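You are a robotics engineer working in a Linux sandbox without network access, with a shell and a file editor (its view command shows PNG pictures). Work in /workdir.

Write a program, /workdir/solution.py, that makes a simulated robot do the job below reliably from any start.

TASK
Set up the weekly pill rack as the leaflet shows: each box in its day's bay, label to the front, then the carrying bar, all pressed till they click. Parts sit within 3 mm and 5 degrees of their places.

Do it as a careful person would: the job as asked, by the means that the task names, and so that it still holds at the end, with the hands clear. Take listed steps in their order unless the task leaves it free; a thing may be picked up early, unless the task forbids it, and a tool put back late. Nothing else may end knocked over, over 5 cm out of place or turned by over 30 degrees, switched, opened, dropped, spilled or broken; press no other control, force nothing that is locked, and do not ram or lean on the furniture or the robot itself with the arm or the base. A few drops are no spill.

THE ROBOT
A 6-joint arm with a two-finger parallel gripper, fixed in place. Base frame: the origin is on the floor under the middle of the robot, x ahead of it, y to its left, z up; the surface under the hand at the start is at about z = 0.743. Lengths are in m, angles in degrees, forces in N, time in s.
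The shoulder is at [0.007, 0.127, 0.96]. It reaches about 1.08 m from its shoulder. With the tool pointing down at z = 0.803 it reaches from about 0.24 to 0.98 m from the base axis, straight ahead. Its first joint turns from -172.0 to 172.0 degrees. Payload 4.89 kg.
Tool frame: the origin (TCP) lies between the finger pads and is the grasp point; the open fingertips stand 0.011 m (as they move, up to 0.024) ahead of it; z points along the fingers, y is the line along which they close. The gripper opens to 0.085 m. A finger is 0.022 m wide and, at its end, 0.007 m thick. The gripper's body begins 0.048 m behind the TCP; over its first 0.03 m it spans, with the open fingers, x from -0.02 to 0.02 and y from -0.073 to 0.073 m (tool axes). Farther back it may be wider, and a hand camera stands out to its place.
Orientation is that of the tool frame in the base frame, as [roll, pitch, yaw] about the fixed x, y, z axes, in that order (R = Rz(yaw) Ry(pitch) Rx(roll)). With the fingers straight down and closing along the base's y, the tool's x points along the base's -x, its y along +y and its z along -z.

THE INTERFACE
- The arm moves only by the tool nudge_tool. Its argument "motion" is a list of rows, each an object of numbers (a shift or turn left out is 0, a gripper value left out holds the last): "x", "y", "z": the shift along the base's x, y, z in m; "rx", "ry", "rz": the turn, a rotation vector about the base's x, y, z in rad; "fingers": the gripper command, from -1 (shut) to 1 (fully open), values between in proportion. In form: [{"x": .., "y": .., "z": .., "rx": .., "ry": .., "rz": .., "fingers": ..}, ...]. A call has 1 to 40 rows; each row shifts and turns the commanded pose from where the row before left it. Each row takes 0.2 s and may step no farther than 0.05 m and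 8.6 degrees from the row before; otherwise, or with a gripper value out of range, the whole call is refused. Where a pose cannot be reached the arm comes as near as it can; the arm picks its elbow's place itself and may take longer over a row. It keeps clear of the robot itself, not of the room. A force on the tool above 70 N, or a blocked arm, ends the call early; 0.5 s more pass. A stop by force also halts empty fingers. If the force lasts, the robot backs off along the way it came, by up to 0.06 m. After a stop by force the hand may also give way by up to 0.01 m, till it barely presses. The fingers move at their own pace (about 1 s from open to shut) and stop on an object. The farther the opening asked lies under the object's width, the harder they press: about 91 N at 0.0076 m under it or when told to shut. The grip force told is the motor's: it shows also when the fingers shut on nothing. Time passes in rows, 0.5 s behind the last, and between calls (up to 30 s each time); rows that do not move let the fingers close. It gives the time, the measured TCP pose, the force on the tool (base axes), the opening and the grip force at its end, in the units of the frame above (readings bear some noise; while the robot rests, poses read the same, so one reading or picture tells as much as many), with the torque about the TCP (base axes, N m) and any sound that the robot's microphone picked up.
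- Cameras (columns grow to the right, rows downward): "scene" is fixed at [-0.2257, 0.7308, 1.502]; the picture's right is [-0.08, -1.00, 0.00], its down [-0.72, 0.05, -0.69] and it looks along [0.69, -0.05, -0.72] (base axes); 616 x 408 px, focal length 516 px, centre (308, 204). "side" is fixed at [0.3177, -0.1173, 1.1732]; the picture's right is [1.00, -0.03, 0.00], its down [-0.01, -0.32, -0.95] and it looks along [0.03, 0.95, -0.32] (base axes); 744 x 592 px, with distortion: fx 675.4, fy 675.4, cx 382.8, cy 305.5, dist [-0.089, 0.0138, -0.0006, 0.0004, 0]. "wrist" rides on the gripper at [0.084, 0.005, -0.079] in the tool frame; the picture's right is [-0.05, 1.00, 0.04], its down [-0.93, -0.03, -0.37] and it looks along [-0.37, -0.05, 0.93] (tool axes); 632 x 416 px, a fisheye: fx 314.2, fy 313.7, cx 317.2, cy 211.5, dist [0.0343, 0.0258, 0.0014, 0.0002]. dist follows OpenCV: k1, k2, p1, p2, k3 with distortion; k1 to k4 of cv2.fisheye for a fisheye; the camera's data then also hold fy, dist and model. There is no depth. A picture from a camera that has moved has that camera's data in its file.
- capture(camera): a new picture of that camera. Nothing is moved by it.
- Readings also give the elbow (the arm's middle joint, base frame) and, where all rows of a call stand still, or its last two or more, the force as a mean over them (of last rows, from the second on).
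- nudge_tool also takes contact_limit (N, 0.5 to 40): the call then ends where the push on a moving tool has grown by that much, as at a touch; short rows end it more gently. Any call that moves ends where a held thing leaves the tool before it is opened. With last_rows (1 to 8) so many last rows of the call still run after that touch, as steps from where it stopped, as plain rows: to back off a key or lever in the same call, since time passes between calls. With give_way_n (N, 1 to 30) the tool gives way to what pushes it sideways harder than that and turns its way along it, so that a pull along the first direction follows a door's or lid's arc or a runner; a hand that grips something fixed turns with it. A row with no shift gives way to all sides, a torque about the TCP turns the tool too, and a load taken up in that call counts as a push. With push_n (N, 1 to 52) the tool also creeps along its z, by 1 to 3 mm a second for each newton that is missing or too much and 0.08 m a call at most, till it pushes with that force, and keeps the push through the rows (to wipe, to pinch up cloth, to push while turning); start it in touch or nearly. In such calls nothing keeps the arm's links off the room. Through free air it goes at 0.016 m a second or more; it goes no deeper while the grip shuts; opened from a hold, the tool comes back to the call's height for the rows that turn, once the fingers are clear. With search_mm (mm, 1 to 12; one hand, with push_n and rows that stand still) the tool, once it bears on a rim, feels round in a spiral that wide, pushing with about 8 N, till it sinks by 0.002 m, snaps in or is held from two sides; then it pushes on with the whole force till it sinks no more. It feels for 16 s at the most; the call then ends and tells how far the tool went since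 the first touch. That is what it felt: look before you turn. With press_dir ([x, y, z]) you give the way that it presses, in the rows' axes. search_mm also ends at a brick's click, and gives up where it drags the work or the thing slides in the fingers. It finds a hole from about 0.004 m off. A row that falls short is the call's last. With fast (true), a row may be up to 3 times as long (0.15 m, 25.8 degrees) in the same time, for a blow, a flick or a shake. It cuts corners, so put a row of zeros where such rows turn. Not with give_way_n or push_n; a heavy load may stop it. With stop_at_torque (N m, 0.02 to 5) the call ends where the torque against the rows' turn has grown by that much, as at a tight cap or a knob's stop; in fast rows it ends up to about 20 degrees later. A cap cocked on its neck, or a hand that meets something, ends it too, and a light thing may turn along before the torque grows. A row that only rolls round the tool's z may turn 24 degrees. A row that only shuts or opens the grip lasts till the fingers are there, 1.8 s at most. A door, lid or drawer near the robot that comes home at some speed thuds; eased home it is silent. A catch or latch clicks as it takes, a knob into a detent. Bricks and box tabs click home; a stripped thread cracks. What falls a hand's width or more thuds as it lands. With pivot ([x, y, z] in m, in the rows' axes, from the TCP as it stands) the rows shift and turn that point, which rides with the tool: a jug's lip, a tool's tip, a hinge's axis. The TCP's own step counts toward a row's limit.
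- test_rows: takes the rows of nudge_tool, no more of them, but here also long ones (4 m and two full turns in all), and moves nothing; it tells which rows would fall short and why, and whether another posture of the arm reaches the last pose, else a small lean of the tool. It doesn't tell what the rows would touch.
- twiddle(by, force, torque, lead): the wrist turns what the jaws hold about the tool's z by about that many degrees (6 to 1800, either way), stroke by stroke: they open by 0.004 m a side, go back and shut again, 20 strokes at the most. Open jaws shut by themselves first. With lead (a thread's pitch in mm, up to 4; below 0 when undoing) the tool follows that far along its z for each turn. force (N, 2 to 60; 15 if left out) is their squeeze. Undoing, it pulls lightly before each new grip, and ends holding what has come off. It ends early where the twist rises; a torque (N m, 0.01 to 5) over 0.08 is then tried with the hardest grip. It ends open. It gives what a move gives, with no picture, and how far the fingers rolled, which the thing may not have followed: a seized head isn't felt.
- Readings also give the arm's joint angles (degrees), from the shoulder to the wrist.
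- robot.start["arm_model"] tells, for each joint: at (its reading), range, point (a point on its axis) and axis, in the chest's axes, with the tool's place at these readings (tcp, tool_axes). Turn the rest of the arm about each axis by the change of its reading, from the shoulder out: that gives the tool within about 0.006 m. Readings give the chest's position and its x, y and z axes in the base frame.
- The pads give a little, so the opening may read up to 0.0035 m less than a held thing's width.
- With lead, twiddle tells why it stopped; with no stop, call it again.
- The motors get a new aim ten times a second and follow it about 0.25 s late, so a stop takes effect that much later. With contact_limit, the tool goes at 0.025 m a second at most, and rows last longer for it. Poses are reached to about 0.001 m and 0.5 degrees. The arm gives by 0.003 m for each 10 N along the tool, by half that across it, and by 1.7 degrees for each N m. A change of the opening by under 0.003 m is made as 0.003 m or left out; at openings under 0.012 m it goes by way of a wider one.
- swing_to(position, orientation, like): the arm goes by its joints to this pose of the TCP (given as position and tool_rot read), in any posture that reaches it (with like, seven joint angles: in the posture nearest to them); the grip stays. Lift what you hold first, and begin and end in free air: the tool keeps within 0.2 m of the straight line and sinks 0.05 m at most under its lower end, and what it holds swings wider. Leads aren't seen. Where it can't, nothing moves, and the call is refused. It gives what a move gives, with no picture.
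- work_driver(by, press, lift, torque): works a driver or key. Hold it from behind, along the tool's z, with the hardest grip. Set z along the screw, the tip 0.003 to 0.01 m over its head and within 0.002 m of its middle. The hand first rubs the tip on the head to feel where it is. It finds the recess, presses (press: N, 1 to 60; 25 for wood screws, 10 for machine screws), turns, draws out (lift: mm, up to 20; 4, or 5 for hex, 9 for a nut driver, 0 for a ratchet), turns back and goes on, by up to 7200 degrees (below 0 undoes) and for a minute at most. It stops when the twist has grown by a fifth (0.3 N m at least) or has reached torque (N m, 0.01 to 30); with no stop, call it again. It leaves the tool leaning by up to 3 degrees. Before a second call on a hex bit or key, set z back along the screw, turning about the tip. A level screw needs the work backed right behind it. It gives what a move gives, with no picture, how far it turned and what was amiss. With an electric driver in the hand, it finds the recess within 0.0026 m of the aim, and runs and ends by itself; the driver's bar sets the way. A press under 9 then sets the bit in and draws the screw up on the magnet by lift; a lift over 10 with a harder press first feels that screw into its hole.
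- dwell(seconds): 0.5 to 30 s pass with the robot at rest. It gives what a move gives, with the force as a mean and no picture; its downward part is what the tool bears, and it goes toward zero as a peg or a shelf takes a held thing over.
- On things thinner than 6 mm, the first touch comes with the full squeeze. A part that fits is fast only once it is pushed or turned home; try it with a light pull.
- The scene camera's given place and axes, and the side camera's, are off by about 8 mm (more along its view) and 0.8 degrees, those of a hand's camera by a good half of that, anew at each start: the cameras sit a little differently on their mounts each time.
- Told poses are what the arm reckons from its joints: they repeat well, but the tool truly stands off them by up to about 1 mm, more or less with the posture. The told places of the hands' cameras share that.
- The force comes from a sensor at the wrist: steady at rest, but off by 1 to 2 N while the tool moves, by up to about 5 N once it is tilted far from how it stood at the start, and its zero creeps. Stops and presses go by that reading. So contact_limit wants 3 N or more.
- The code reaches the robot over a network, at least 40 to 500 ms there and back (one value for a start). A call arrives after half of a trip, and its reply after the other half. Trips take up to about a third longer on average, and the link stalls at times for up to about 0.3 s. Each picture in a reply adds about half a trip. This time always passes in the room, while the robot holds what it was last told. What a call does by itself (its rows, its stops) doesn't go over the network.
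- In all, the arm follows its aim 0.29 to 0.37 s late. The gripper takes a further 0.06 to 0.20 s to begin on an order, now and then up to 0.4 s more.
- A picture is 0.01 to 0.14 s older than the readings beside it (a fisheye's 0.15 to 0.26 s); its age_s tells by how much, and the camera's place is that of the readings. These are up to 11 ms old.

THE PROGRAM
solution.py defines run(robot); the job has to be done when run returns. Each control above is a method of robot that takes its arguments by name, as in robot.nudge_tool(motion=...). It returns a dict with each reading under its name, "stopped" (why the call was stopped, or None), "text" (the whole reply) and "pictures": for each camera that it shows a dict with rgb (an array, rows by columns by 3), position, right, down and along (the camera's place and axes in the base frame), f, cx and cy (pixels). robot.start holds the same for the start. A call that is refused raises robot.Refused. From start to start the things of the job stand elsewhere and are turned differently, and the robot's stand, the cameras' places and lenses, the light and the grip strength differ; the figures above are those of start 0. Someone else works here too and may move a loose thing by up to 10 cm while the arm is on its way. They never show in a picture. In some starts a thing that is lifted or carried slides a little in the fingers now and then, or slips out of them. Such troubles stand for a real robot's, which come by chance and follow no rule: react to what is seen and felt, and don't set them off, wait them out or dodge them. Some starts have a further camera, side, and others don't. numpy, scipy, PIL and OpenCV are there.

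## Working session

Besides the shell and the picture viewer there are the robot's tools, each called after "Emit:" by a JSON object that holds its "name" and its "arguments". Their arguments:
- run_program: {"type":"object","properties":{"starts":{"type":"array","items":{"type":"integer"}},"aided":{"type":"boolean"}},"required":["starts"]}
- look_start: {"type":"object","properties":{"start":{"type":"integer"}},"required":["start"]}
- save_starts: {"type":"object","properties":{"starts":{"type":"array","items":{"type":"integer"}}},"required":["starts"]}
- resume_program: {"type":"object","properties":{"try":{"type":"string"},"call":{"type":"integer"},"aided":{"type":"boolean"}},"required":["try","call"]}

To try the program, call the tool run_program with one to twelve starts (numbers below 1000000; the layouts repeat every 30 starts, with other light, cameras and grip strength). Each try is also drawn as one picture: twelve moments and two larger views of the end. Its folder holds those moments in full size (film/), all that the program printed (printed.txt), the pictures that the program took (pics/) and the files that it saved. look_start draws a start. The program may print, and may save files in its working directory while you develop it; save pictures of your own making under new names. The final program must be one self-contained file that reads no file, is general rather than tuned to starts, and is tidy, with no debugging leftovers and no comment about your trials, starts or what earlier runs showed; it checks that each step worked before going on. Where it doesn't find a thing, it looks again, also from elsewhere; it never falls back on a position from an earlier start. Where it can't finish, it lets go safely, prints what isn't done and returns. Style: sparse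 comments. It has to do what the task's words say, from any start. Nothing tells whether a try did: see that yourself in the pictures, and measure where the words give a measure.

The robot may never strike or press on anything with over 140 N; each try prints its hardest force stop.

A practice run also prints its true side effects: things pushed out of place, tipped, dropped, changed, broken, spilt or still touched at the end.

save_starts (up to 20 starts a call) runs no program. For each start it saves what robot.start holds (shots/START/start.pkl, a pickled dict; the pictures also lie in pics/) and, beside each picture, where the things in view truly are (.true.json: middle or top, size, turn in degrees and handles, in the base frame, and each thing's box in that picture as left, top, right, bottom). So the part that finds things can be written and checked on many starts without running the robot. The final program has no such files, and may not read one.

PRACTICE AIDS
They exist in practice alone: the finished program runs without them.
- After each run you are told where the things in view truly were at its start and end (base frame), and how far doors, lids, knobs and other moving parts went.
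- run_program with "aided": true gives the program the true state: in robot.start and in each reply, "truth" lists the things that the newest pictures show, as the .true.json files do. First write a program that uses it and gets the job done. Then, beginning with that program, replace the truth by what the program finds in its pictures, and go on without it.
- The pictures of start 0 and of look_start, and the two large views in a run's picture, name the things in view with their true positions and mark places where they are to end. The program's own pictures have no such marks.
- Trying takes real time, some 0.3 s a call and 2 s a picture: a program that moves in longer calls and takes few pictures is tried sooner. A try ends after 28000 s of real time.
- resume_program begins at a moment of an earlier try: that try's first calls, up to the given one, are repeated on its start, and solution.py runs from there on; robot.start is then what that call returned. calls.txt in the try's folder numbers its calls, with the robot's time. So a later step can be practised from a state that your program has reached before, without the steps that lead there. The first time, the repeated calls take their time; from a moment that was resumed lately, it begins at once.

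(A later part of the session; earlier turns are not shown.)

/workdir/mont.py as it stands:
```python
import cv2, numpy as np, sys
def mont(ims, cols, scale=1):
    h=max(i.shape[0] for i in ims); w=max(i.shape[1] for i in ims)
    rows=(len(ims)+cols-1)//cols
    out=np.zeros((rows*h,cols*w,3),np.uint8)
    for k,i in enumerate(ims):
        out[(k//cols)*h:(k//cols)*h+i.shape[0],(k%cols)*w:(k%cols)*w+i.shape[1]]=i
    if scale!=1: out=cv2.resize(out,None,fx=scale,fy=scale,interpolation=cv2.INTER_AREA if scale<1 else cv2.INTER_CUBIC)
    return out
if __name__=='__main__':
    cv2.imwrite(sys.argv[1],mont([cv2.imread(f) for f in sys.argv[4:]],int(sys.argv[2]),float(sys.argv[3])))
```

View /workdir/tmp/a.png

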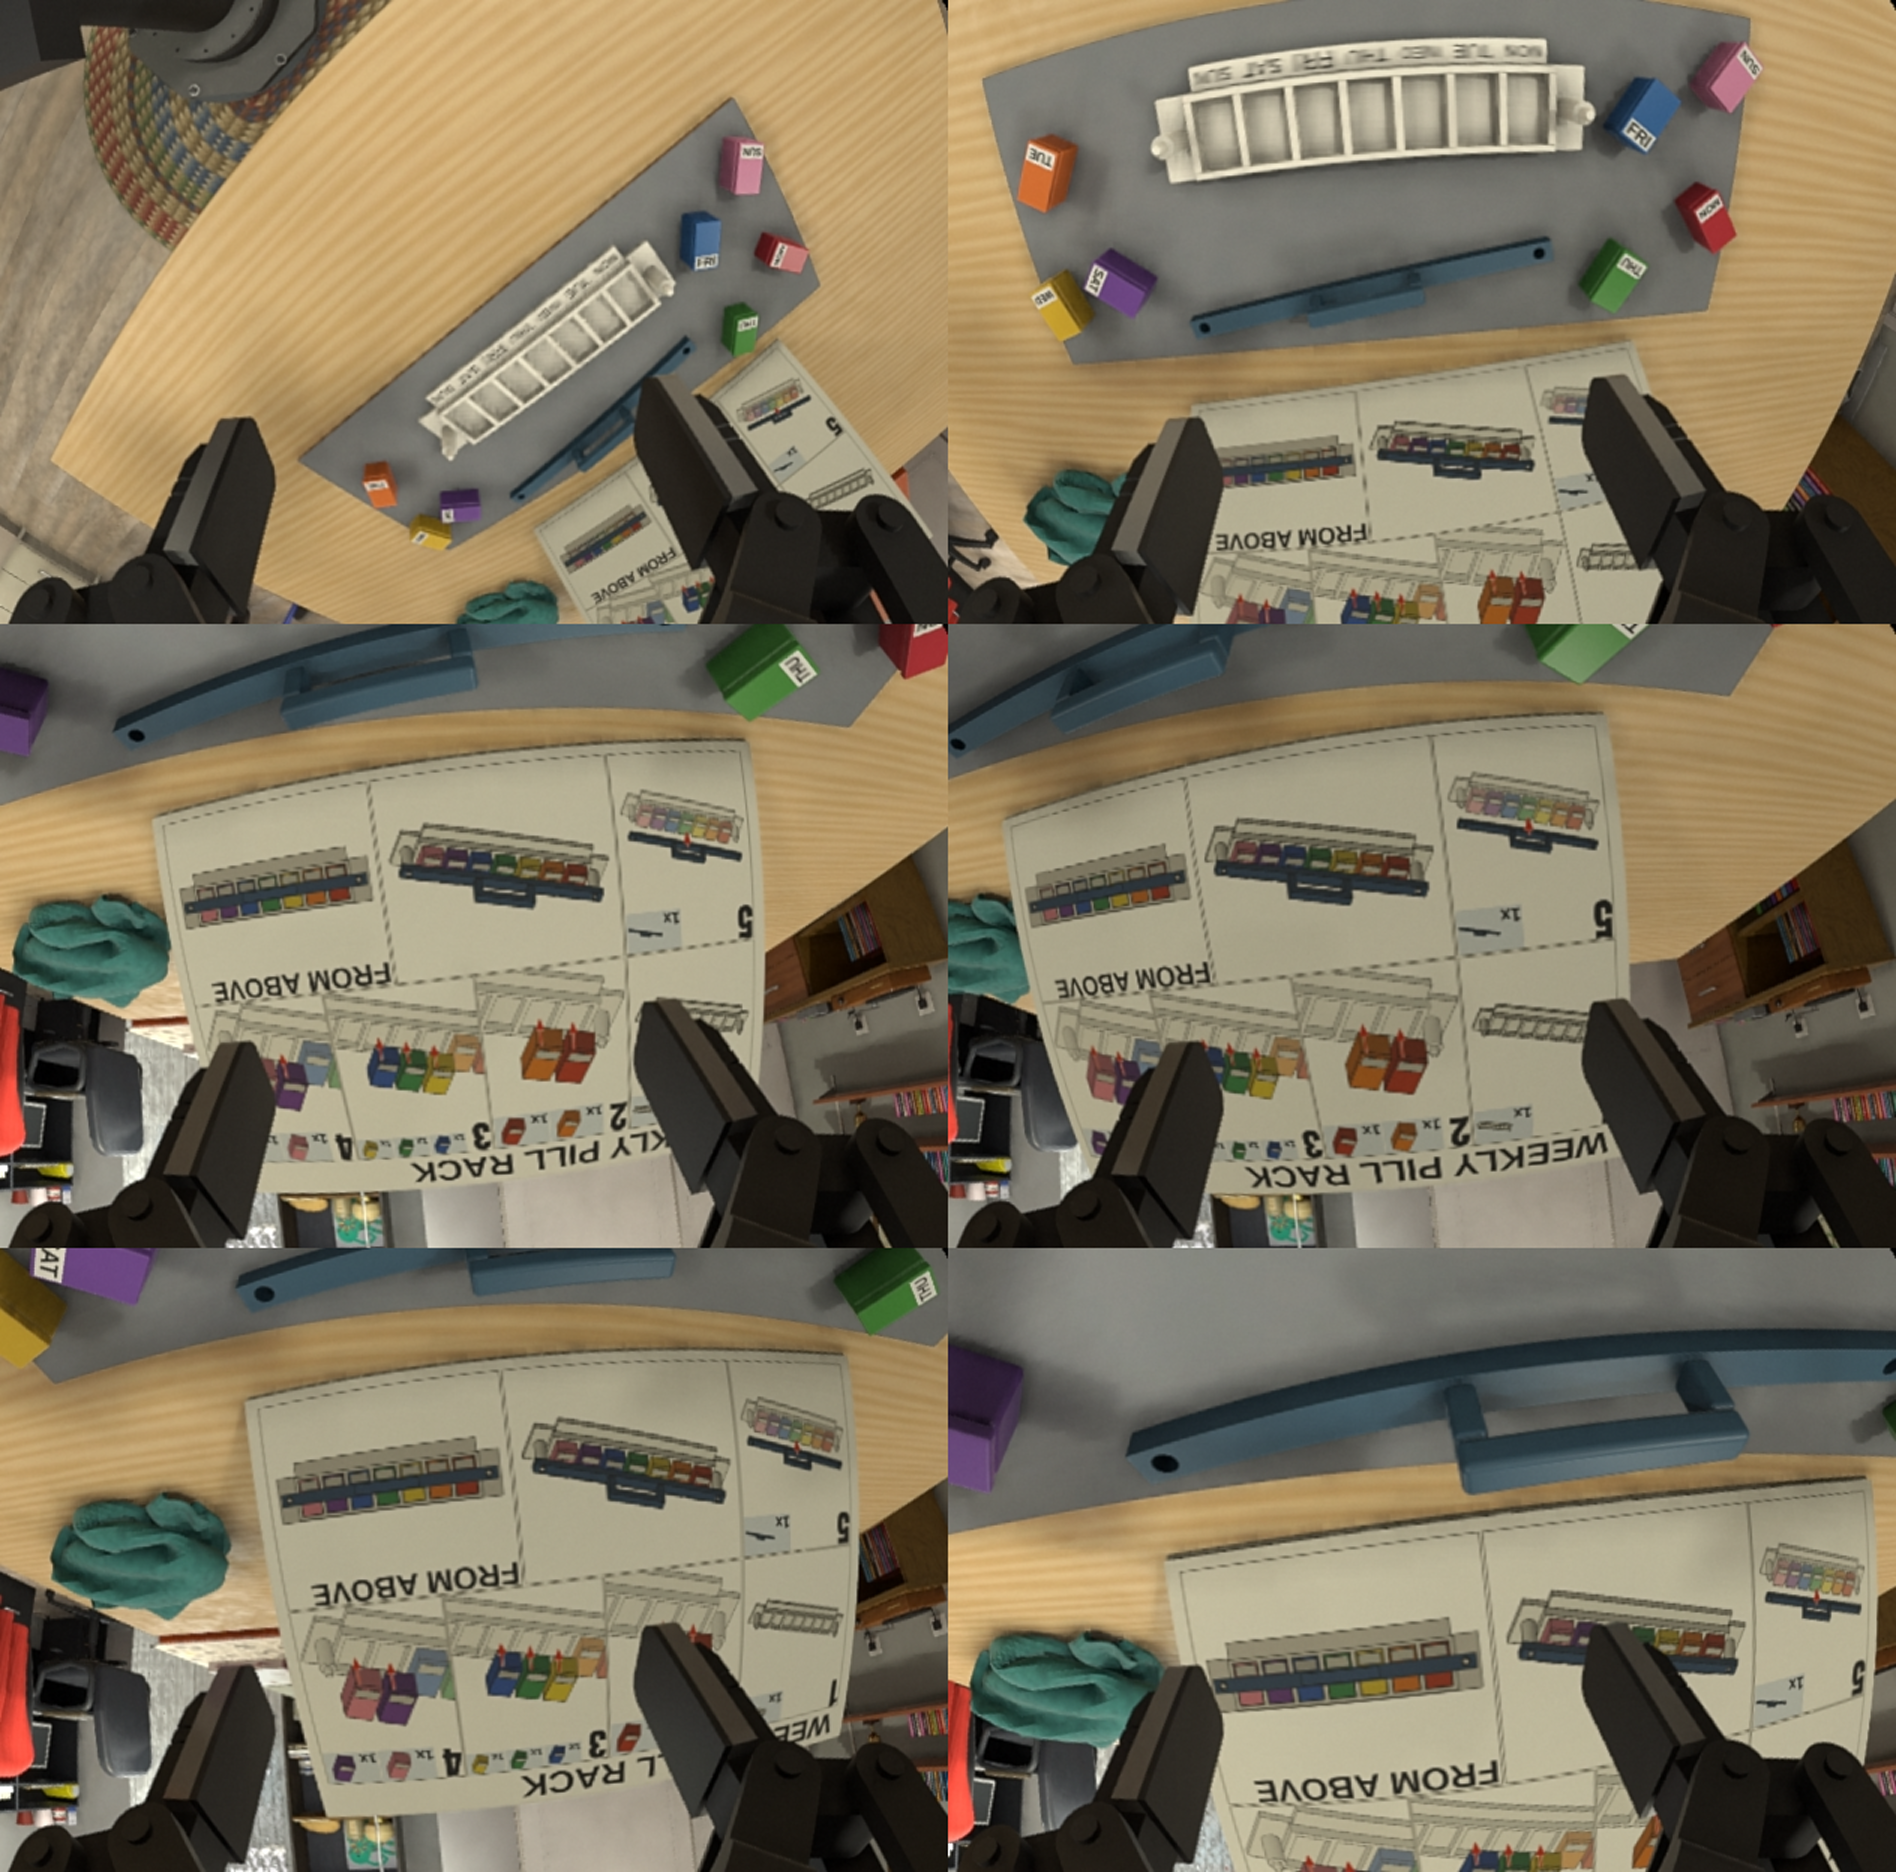

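View /workdir/tmp/b.png

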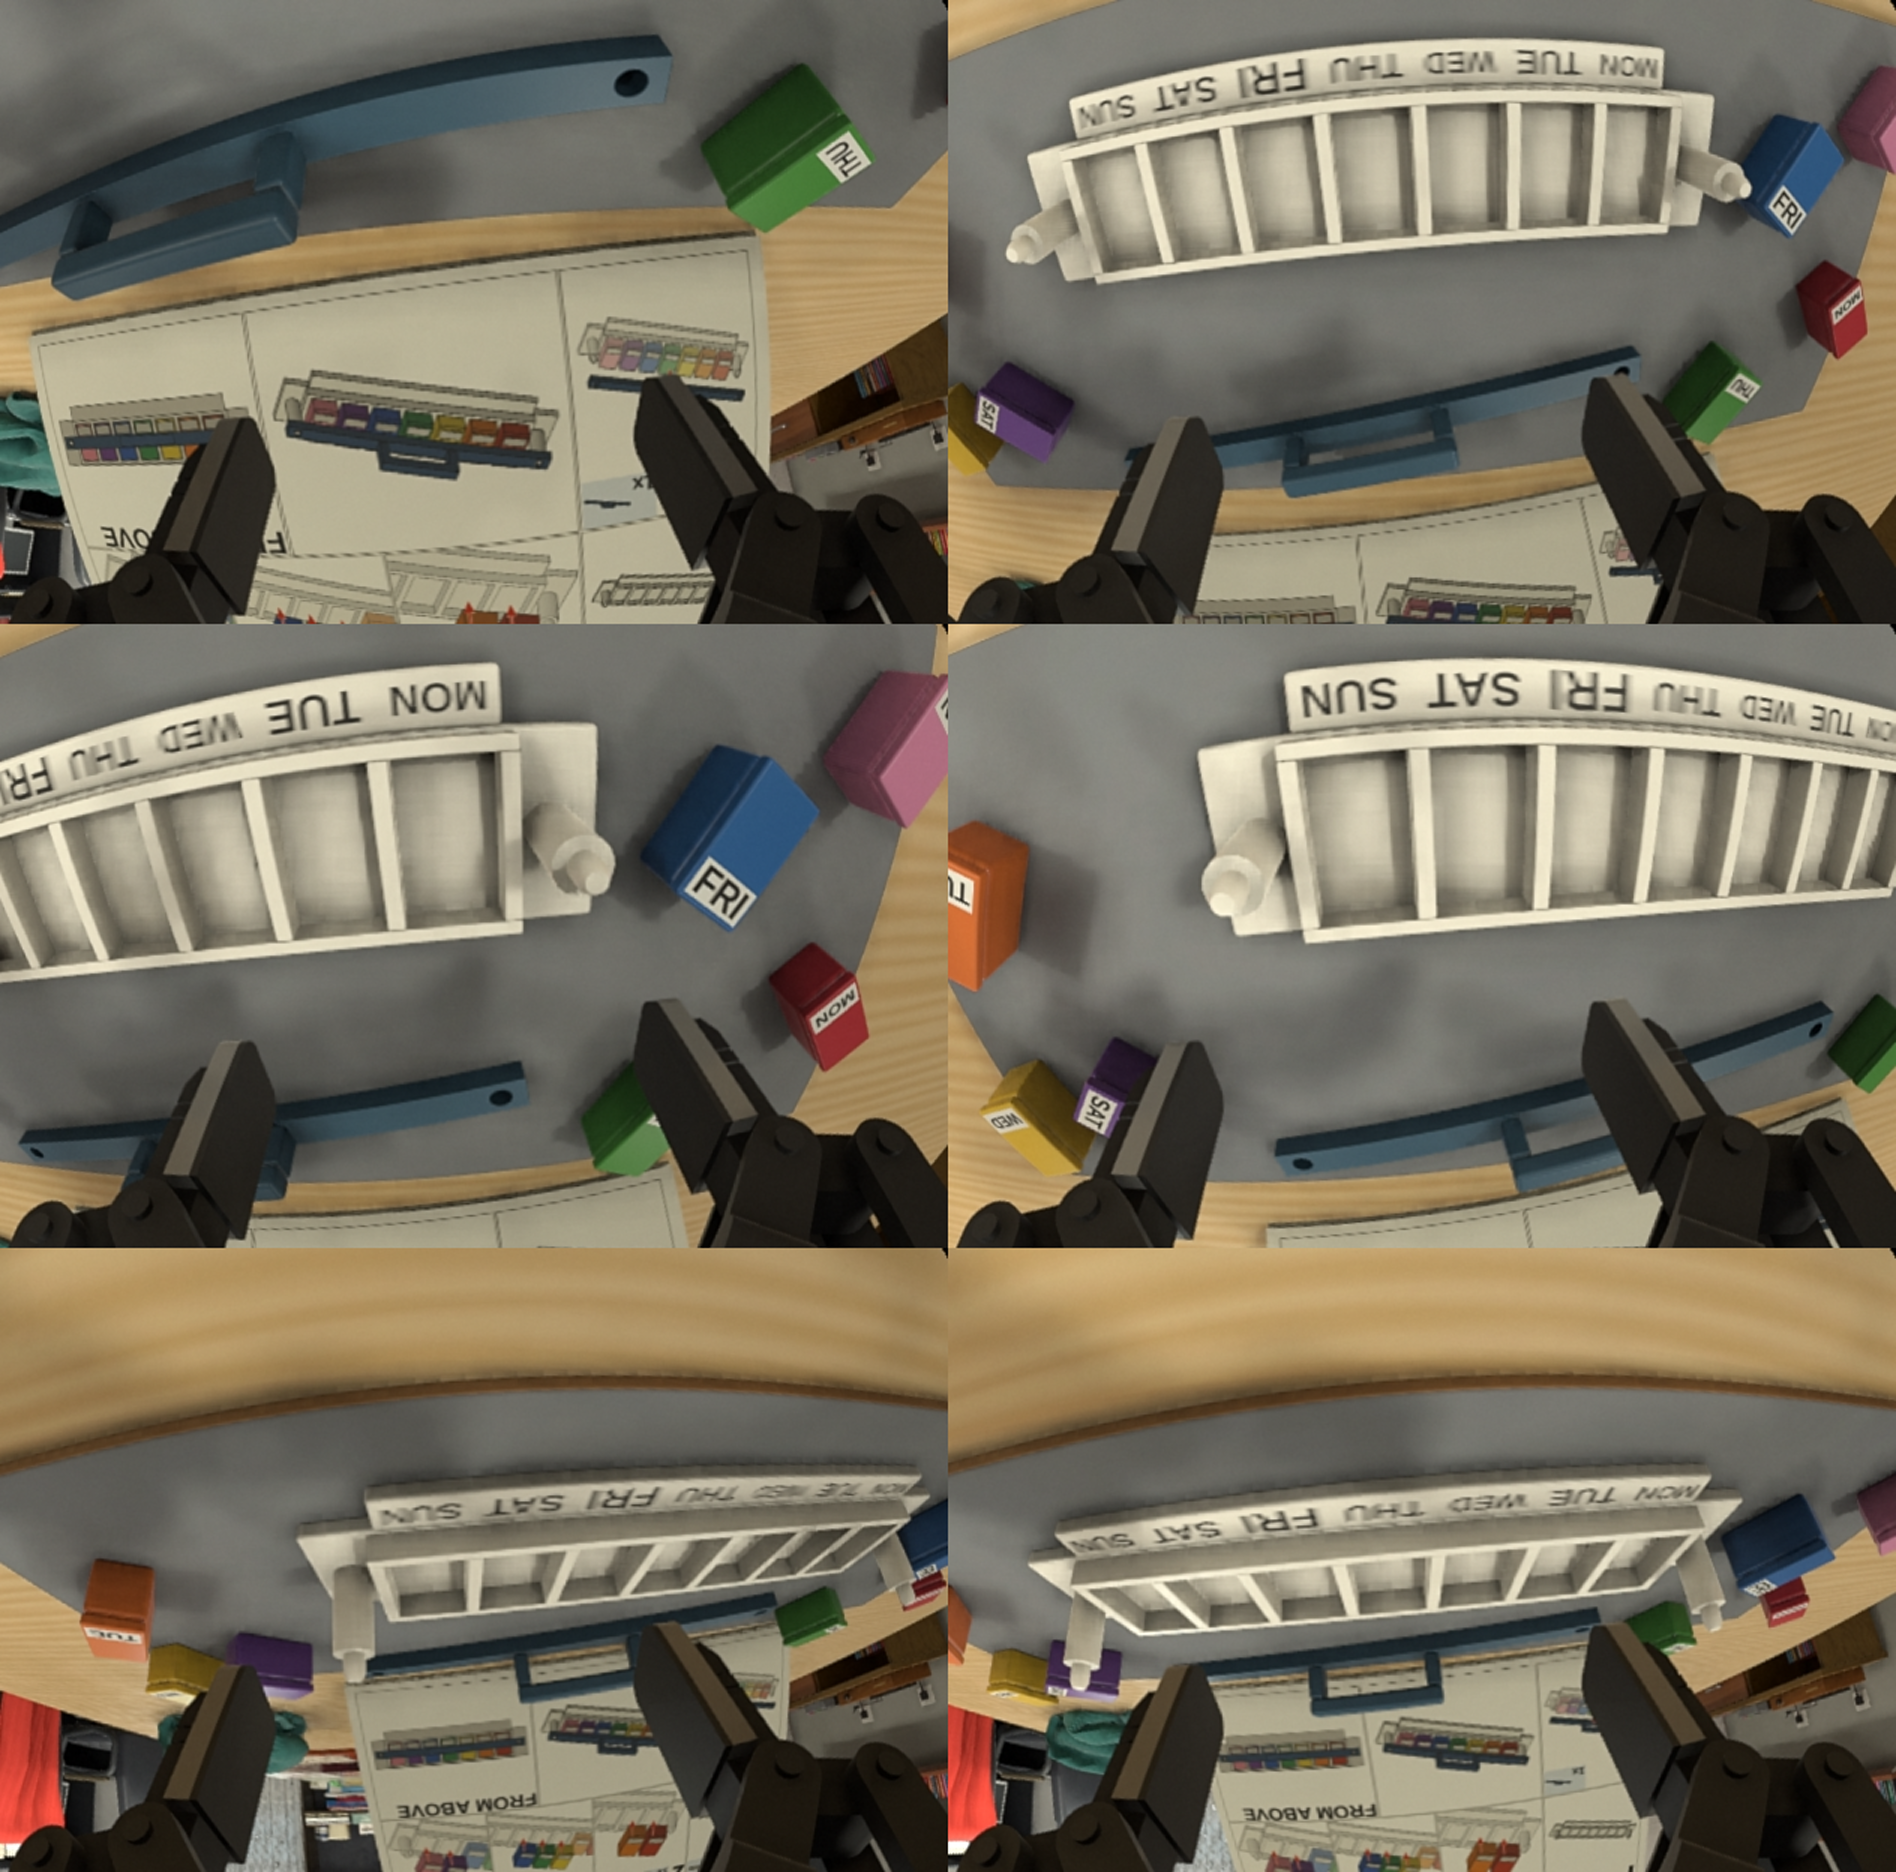

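View /workdir/tmp/c.png

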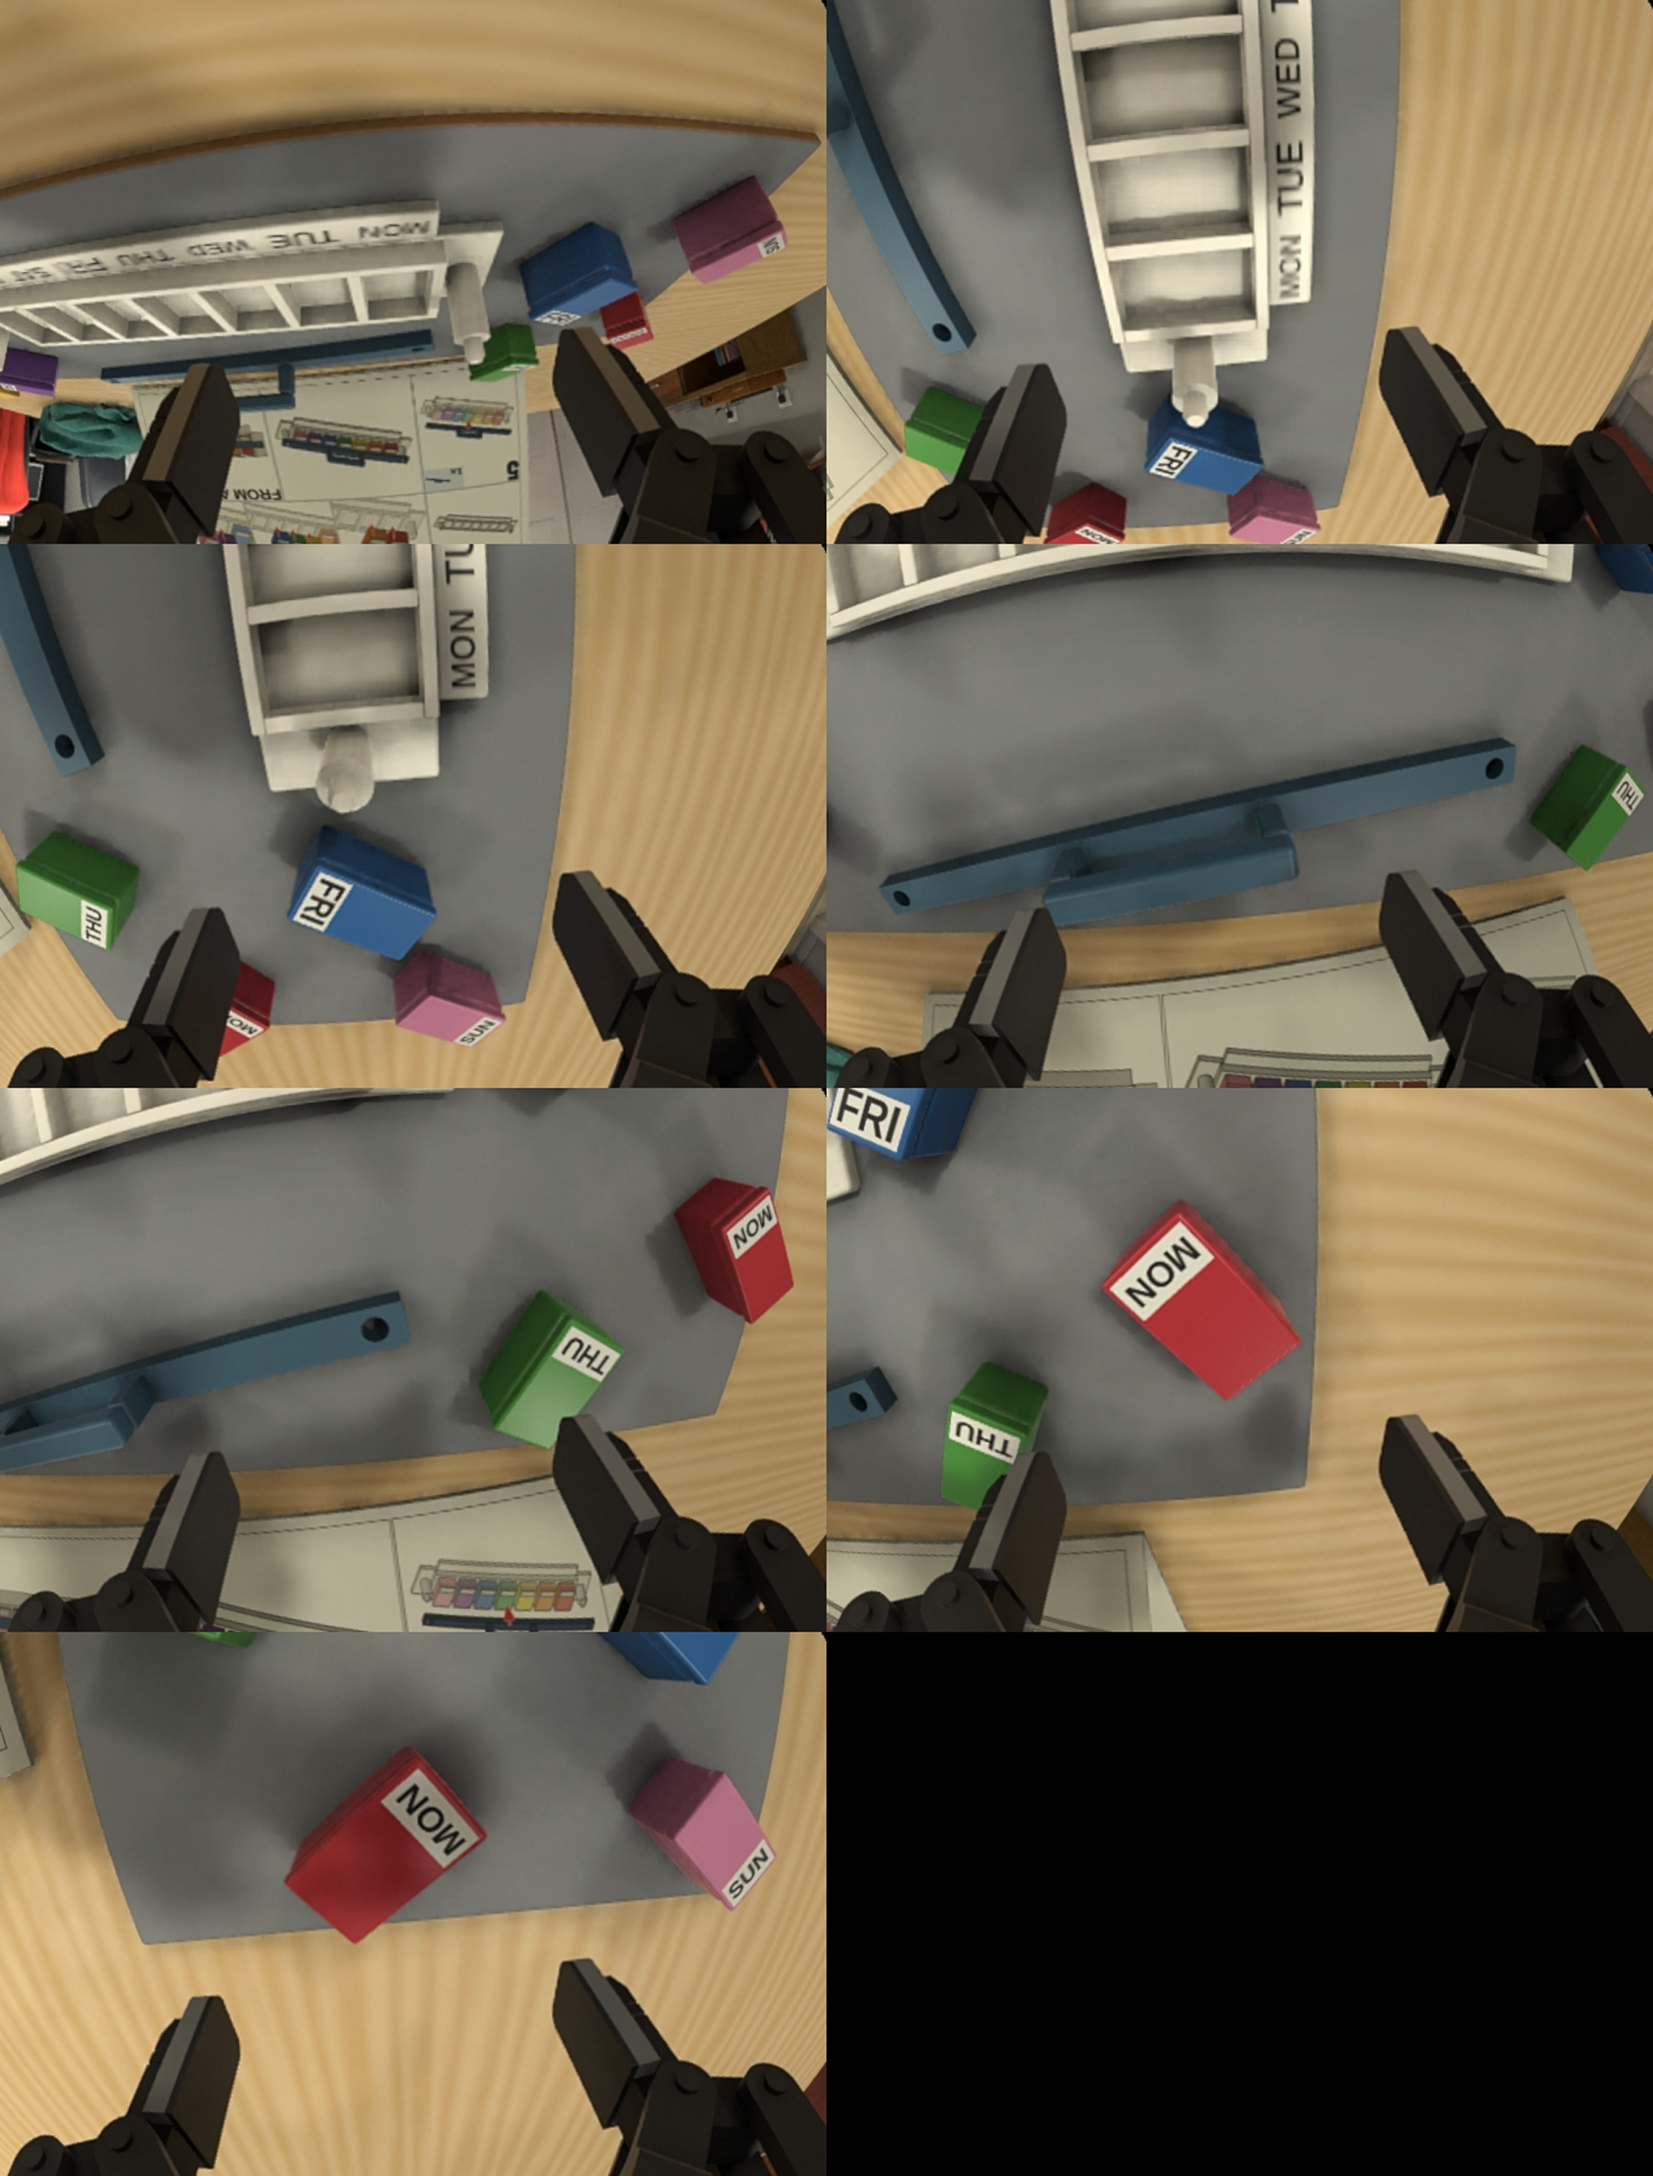

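```bash
cd /workdir; cat > geo.py <<'E'
import numpy as np, cv2, pickle
from scipy.spatial.transform import Rotation as Rot
class View:
    def __init__(s, pic, reply=None):
        s.rgb=pic['rgb']; s.p0=np.array(pic['position'],float)
        M=np.array([pic['right'],pic['down'],pic['along']],float).T
        u,_,vt=np.linalg.svd(M); s.R0=u@vt
        s.f=np.array([pic['f'],pic.get('fy',pic['f'])]); s.c=np.array([pic['cx'],pic['cy']]); s.k=np.array(pic.get('dist',[0]*5),float); s.model=pic.get('model')
        s.fix(np.zeros(6)); s.f0=s.f.copy(); s.c0=s.c.copy(); s.k0=s.k.copy()
        if reply is not None:
            s.tp=np.array(reply['position']); s.tR=Rot.from_euler('xyz',reply['tool_rot'],degrees=True).as_matrix()
    def fix(s,d):
        s.p=s.p0+s.R0@d[:3]; s.R=s.R0@Rot.from_rotvec(d[3:6]).as_matrix()
    def project(s,P):
        q=(P-s.p)@s.R
        if s.model=='fisheye':
            r=np.hypot(q[...,0],q[...,1])+1e-12; t=np.arctan2(r,q[...,2]); t2=t*t; k=s.k
            g=t*(1+t2*(k[0]+t2*(k[1]+t2*(k[2]+t2*k[3]))))/r
            return q[...,:2]*g[...,None]*s.f+s.c
        return q[...,:2]/q[...,2:]*s.f+s.c
def frame(x,y,z,yaw):
    c,s=np.cos(yaw),np.sin(yaw)
    return np.array([[c,-s,0],[s,c,0],[0,0,1]]),np.array([x,y,z])
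def ortho(v,R,o,xr,yr,z,res):
    X,Y=np.meshgrid(np.arange(xr[0],xr[1],res),np.arange(yr[1],yr[0],-res))
    P=np.stack([X,Y,np.full_like(X,z)],-1)@R.T+o
    uv=v.project(P).astype(np.float32)
    return cv2.remap(v.rgb,uv[...,0],uv[...,1],cv2.INTER_CUBIC)
E
python3 - <<'E'
from geo import *
from mont import mont
S=pickle.load(open('runs/003_start3/shots.pkl','rb'))
print(S[0].keys(), S[0]['pictures']['wrist']['position'],S[0]['pictures']['wrist']['right'], S[0]['truth'][-1])
V=[View(r['pictures']['wrist']) for r in S]
R,o=frame(0.507,0.519,0.739,np.radians(-51))
ims=[]
for i in (6,7,8,12,10):
    im=ortho(V[i],R,o,(-.18,.18),(-.05,.05),0.02,0.0004)[...,::-1].copy()
    for x in range(0,900,25): cv2.line(im,(x,0),(x,10 if (x-450)%125 else 25),(0,0,255))
    for y in range(0,250,25): cv2.line(im,(0,y),(10,y),(0,0,255))
    ims.append(im)
cv2.imwrite('tmp/a.png',mont(ims,1))
E
```

```text
dict_keys(['stopped', 'text', 'taken', 'truth', 'pictures']) [0.4837 0.4989 1.0979] [-0.5739  0.8165  0.0631] {'name': 'pill rack leaflet', 'centre': [0.75, 0.742, 0.864], 'size': [0.42, 0.193, 0.265], 'yaw': -47.0, 'tilt': 0, 'foot_top_z': [0.731, 0.997]}
```

View /workdir/tmp/a.png

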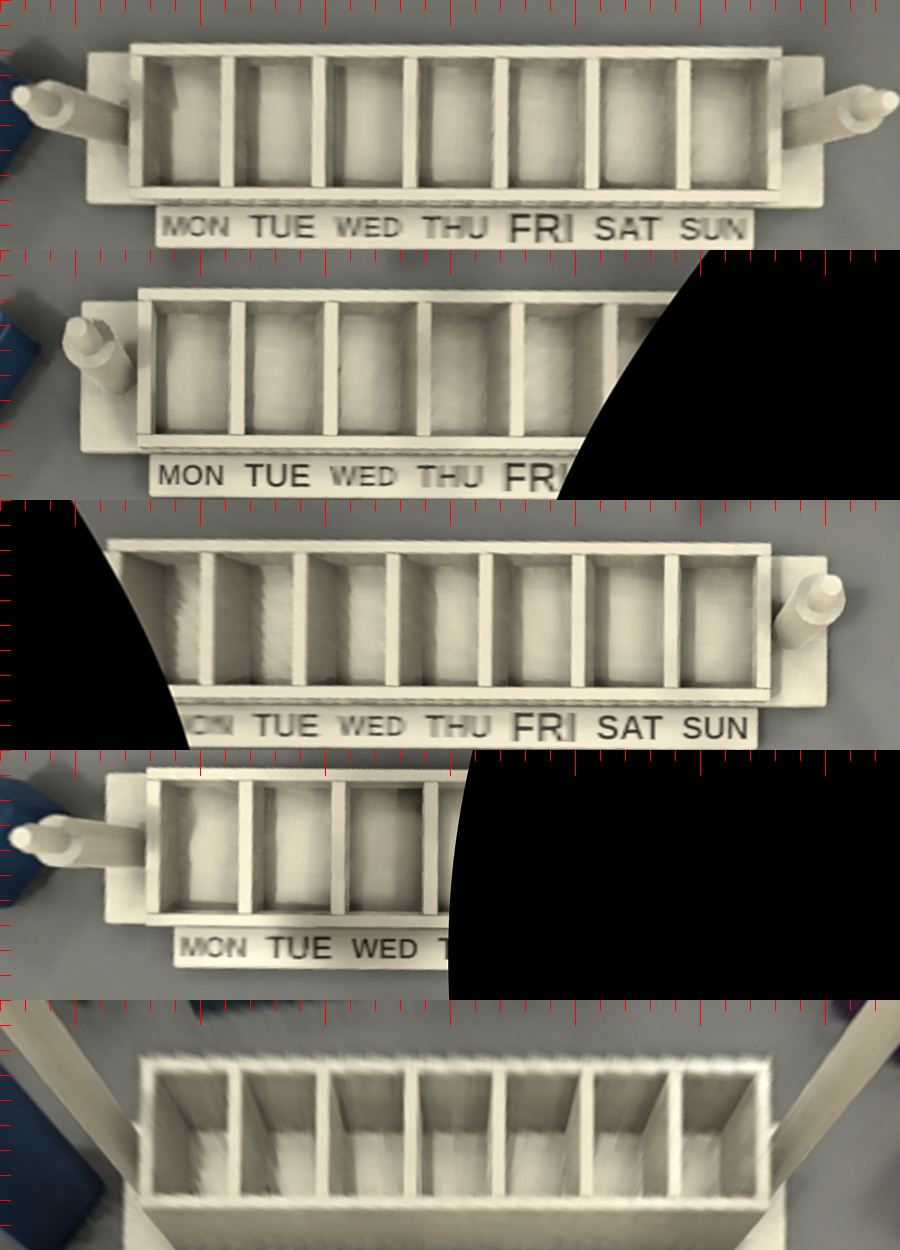

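```bash
cd /workdir; cat > fit0.py <<'E'
from geo import *
from mont import mont
from scipy.optimize import least_squares
from scipy.ndimage import gaussian_filter1d
def ladder(pitch,hw,hl,ol,ow):
    S=[]
    for i in range(7):
        x=(i-3)*pitch
        for s in (-1,1):
            S.append(([x+s*hw,-hl+.004,0],[x+s*hw,hl-.004,0],[-s,0,0],6))
            S.append(([x-hw+.004,s*hl,0],[x+hw-.004,s*hl,0],[0,-s,0],4))
    for s in (-1,1):
        S.append(([-ol+.004,s*ow,0],[ol-.004,s*ow,0],[0,s,0],28))
        S.append(([s*ol,-ow+.004,0],[s*ol,ow-.004,0],[s,0,0],6))
    return samp(S)
def samp(S):
    P=[];T=[];N=[]
    for a,b,n,k in S:
        a,b=np.array(a,float),np.array(b,float)
        for t in np.linspace(0,1,k): P.append(a+t*(b-a));T.append((b-a)/np.linalg.norm(b-a));N.append(n)
    return np.array(P),np.array(T),np.array(N,float)
def normals(v,P,T,N):
    uv=v.project(P); t=v.project(P+1e-4*T)-uv; t/=np.linalg.norm(t,axis=1)[:,None]
    n=np.c_[-t[:,1],t[:,0]]; n*=np.sign(((v.project(P+1e-4*N)-uv)*n).sum(1))[:,None]
    return uv,t,n
def search(v,img,P,T,N,rng,signed=True,thr=4):
    uv,t,n=normals(v,P,T,N)
    o=np.arange(-rng-2,rng+2.01,.5); a=np.arange(-2,3)
    G=(uv[:,None,None]+o[None,:,None,None]*n[:,None,None]+a[None,None,:,None]*t[:,None,None]).astype(np.float32).reshape(len(P),-1,2)
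    pr=cv2.remap(img,G[...,0],G[...,1],cv2.INTER_CUBIC,borderMode=cv2.BORDER_REPLICATE).reshape(len(P),len(o),5,-1).mean(2)
    g=-gaussian_filter1d(pr,1.4,axis=1,order=1)*2
    g=g.mean(2) if signed else np.linalg.norm(g,axis=2)
    g2=g[:,4:-4]; i=g2.argmax(1)+4; r=np.arange(len(P))
    a,b,c=g[r,i-1],g[r,i],g[r,i+1]
    ok=(b>thr)&(b>=a)&(b>=c)&(uv>6).all(1)&(uv<[626,410]).all(1)&(pr.max(2).min(1)>0)
    d=o[i]+.25*(a-c)/np.minimum(a-2*b+c,-1e-6)
    return uv+d[:,None]*n,n,ok
def draw(v,P,sc=2,col=(0,0,255),im=None,uv=None):
    if im is None: im=cv2.resize(v.rgb[...,::-1],None,fx=sc,fy=sc,interpolation=cv2.INTER_CUBIC)
    for u in (v.project(P) if uv is None else uv):
        x,y=np.round((u+.5)*sc-.5).astype(int)
        if 0<=x<im.shape[1] and 0<=y<im.shape[0]: im[y,x]=col
    return im
if __name__=='__main__':
    S=pickle.load(open('runs/003_start3/shots.pkl','rb'))
    V=[View(r['pictures']['wrist']) for r in S]
    use=[0,6,7,8,9,10,11,12,13]
    dims=np.array([.0355,.0152,.0255,.127,.030])
    P,T,N=ladder(*dims)
    R,o=frame(0.507,0.519,0.739,np.radians(-51)); o=o+R@[0,.010,.024]
    obs=[]
    for i in use:
        v=V[i]; g=v.rgb.astype(np.float32); gb=cv2.GaussianBlur(g.mean(2),(0,0),1.2)
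        Pw,Tw,Nw=P@R.T+o,T@R.T,N@R.T
        best=(-1e9,)
        for dz in np.arange(-.008,.0081,.002):
          for dx in np.arange(-.012,.0121,.001):
            for dy in np.arange(-.012,.0121,.001):
                d=np.array([dx,dy,dz]); a=v.project(Pw+d-.0015*Nw).astype(np.float32); b=v.project(Pw+d+.0015*Nw).astype(np.float32)
                s=cv2.remap(gb,a[None,:,0],a[None,:,1],1,borderMode=cv2.BORDER_REPLICATE)-cv2.remap(gb,b[None,:,0],b[None,:,1],1,borderMode=cv2.BORDER_REPLICATE)
                s=np.clip(s,-30,30).sum()
                if s>best[0]: best=(s,d)
        x=np.r_[-v.R0.T@best[1],0,0,0]
        for rng in (4,2,1.5):
            v.fix(x); q,n,ok=search(v,g,Pw,Tw,Nw,rng)
            def f(x):
                v.fix(x); return ((v.project(Pw[ok])-q[ok])*n[ok]).sum(1)
            x=least_squares(f,x,loss='cauchy',f_scale=.7,x_scale=1e-3).x
        print(i,best[1],ok.sum(),np.median(abs(f(x))),(x*1000).round(1))
        obs.append((v,q,n,ok))
    def F(x,intr):
        R,o=frame(*x[:4]); P=ladder(*x[10:15])[0]@R.T+o; r=[]
        for v,q,n,ok in obs:
            v.fix(x[4:10]); v.f=v.f0*(1+x[16]*intr); v.c=v.c0+x[17:19]*1000*intr
            r.append(((v.project(P[ok])-q[ok])*n[ok]).sum(1)+x[15]*1000)
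        return np.concatenate(r)
    for intr in (1,0):
        x=np.r_[o,np.radians(-51),np.zeros(6),dims,0,0,0,0]
        r=least_squares(F,x,loss='cauchy',f_scale=.4,x_scale=1e-3,args=(intr,)); x=r.x
        print(r.cost,np.median(abs(r.fun)),np.degrees(x[3]),(x*1000).round(2))
        k=0
        for v,q,n,ok in obs: print(np.median(abs(r.fun[k:k+ok.sum()])).round(2),end=' '); k+=ok.sum()
        print()
    np.save('x3.npy',x)
E
python3 -c "
import numpy as np; np.set_printoptions(suppress=True,linewidth=200)
exec(open('fit0.py').read())"
```

```text
0 [-0.008 -0.008 -0.002] 208 0.17022337727290338 [ 3.3 17.8  8.6 27.2 -0.5 -5.3]
6 [-0.006 -0.008  0.   ] 205 0.12954483294911942 [ 2.7  9.7  6.6  9.7  1.3 -4.9]
7 [-0.006 -0.009  0.002] 146 0.12345137478479429 [ 3.7  7.2  7.4  8.  -0.5 -6.2]
8 [-0.008 -0.006  0.002] 189 0.08690759430852392 [ 0.5  8.4  7.   4.2  2.4 -5.6]
9 [-0.01  -0.01  -0.004] 204 0.20550955894917178 [-0.2  9.1  9.4 -3.   5.8 -2.4]
10 [-0.009 -0.01  -0.004] 208 0.17371995960499126 [ 1.4  8.9  8.9 -1.9  4.9 -1.6]
11 [-0.009 -0.01  -0.004] 192 0.1982669137257909 [ 2.7  8.6  8.1 -1.6  4.6 -1.3]
12 [ 0.006 -0.007  0.002] 95 0.169460196878514 [ -0.4   5.5   6.5 -10.4  12.6  -3.9]
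13 [ 0.006 -0.007  0.   ] 46 0.22346833279040257 [ -2.    5.9   5.9 -15.5  26.8   6.1]
40.22602247051363 0.1653606085330729 -51.389815230071285 [ 513.87  524.31  755.88 -896.92    1.27    1.09   14.61   -7.43    1.47    0.68   35.01   15.09   25.42  124.88   29.59    0.3    -3.55    0.37    0.21]
0.14 0.3 0.21 0.14 0.12 0.14 0.17 0.19 0.2 
42.66456788252186 0.18237417992423388 -51.38930112018612 [ 513.9   524.35  755.86 -896.91    1.22    1.26   13.97   -5.89    0.62    0.64   35.     15.08   25.42  124.88   29.6     0.3     0.      0.      0.  ]
0.17 0.34 0.27 0.13 0.14 0.13 0.2 0.17 0.21 
```

```bash
cd /workdir; cat > o1.py <<'E'
from fit0 import *
S=pickle.load(open('runs/003_start3/shots.pkl','rb'))
V=[View(r['pictures']['wrist']) for r in S]
x=np.load('x3.npy')
for v in V: v.fix(x[4:10])
R,o=frame(*x[:4])
def plane(v,R,o,ax,ar,br,c,res=0.00015,grid=.005):
    A,B=np.meshgrid(np.arange(ar[0],ar[1],res),np.arange(br[1],br[0],-res))
    P=np.zeros(A.shape+(3,)); P[...,ax[0]]=A; P[...,ax[1]]=B; P[...,3-sum(ax)]=c
    uv=v.project(P@R.T+o).astype(np.float32)
    im=cv2.remap(v.rgb,uv[...,0],uv[...,1],cv2.INTER_CUBIC)[...,::-1].copy()
    for a in np.arange(np.ceil(ar[0]/grid),ar[1]/grid):
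        for b in np.arange(np.ceil(br[0]/grid),br[1]/grid):
            px,py=int(round((a*grid-ar[0])/res)),int(round((br[1]-b*grid)/res))
            cv2.circle(im,(px,py),1,(0,0,255),-1)
            if a==np.ceil(ar[0]/grid) and b%2==0: cv2.putText(im,'%d'%round(b*grid*1000),(0,py+4),0,.4,(0,255,0))
        if a%2==0: cv2.putText(im,'%d'%round(a*grid*1000),(px-12,12),0,.4,(0,255,0))
    return im
E
python3 - <<'E'
from o1 import *
ims=[plane(V[9],R,o,(0,2),(.1,.17),(-.025,.045),0),plane(V[9],R,o,(0,2),(.1,.17),(-.025,.045),-.0296),plane(V[9],R,o,(0,2),(.1,.17),(-.035,.035),-.051),
plane(V[8],R,o,(0,1),(.1,.17),(-.06,.04),-.009,.0002),plane(V[9],R,o,(0,1),(.1,.17),(-.06,.04),-.009,.0002),plane(V[9],R,o,(0,2),(.06,.13),(-.025,.045),.0254)]
cv2.imwrite('tmp/a.png',mont(ims,3))
E
```

```text
(no output)
```

View /workdir/tmp/a.png

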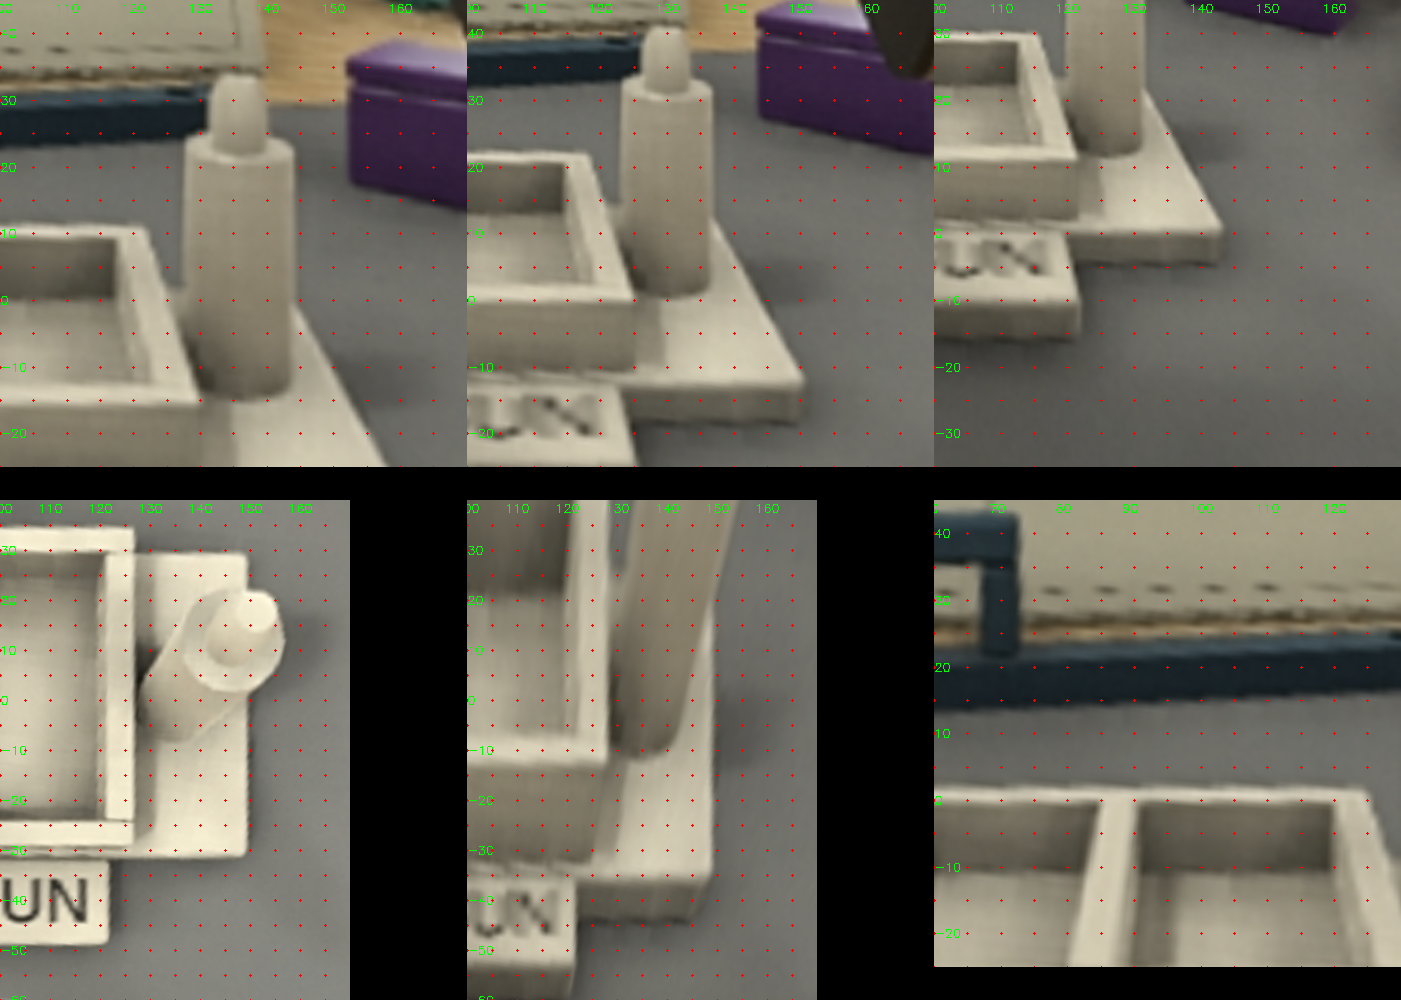

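```bash
cd /workdir; python3 - <<'E'
from o1 import *
np.set_printoptions(suppress=True,linewidth=200)
def rect(hx,hy,z,k=8):
    S=[]
    for s in (-1,1):
        S.append(([s*hx,-hy+.003,z],[s*hx,hy-.003,z],[s,0,0],k))
        S.append(([-hx+.003,s*hy,z],[hx-.003,s*hy,z],[0,s,0],k))
    return S
Rm,om=frame(0.413,0.785,0.739,np.radians(-13))
Rf,of=frame(0.395,0.677,0.739,np.radians(95))
Rb,ob=frame(0.626,0.594,0.739,np.radians(137))
Rt,ot=frame(0.503,0.749,0.739,np.radians(-82))
ims=[plane(V[16],Rm,om,(0,1),(-.03,.03),(-.03,.03),.031),plane(V[17],Rm,om,(0,1),(-.03,.03),(-.03,.03),.031),plane(V[7],Rf,of,(0,1),(-.03,.03),(-.03,.03),.031),
plane(V[7],Rf,of,(1,2),(-.03,.03),(-.01,.05),-.014),plane(V[11],Rf,of,(1,2),(-.03,.03),(-.01,.05),-.014),plane(V[5],Rt,ot,(1,2),(-.03,.03),(-.01,.05),.014)]
a=mont(ims,3)
ims=[plane(V[14],Rb,ob,(0,1),(-.165,.165),(-.02,.02),.010,.000275),plane(V[14],Rb,ob,(0,1),(-.165,.165),(-.02,.02),.0435,.000275),plane(V[4],Rb,ob,(0,2),(-.165,.165),(-.005,.055),.0085,.000275),plane(V[10],Rb,ob,(0,2),(-.165,.165),(-.005,.055),.0085,.000275)]
b=mont(ims,1)
cv2.imwrite('tmp/a.png',np.vstack([a[:,:1200],b[:,:1200]]))
E
```

```text
(no output)
```

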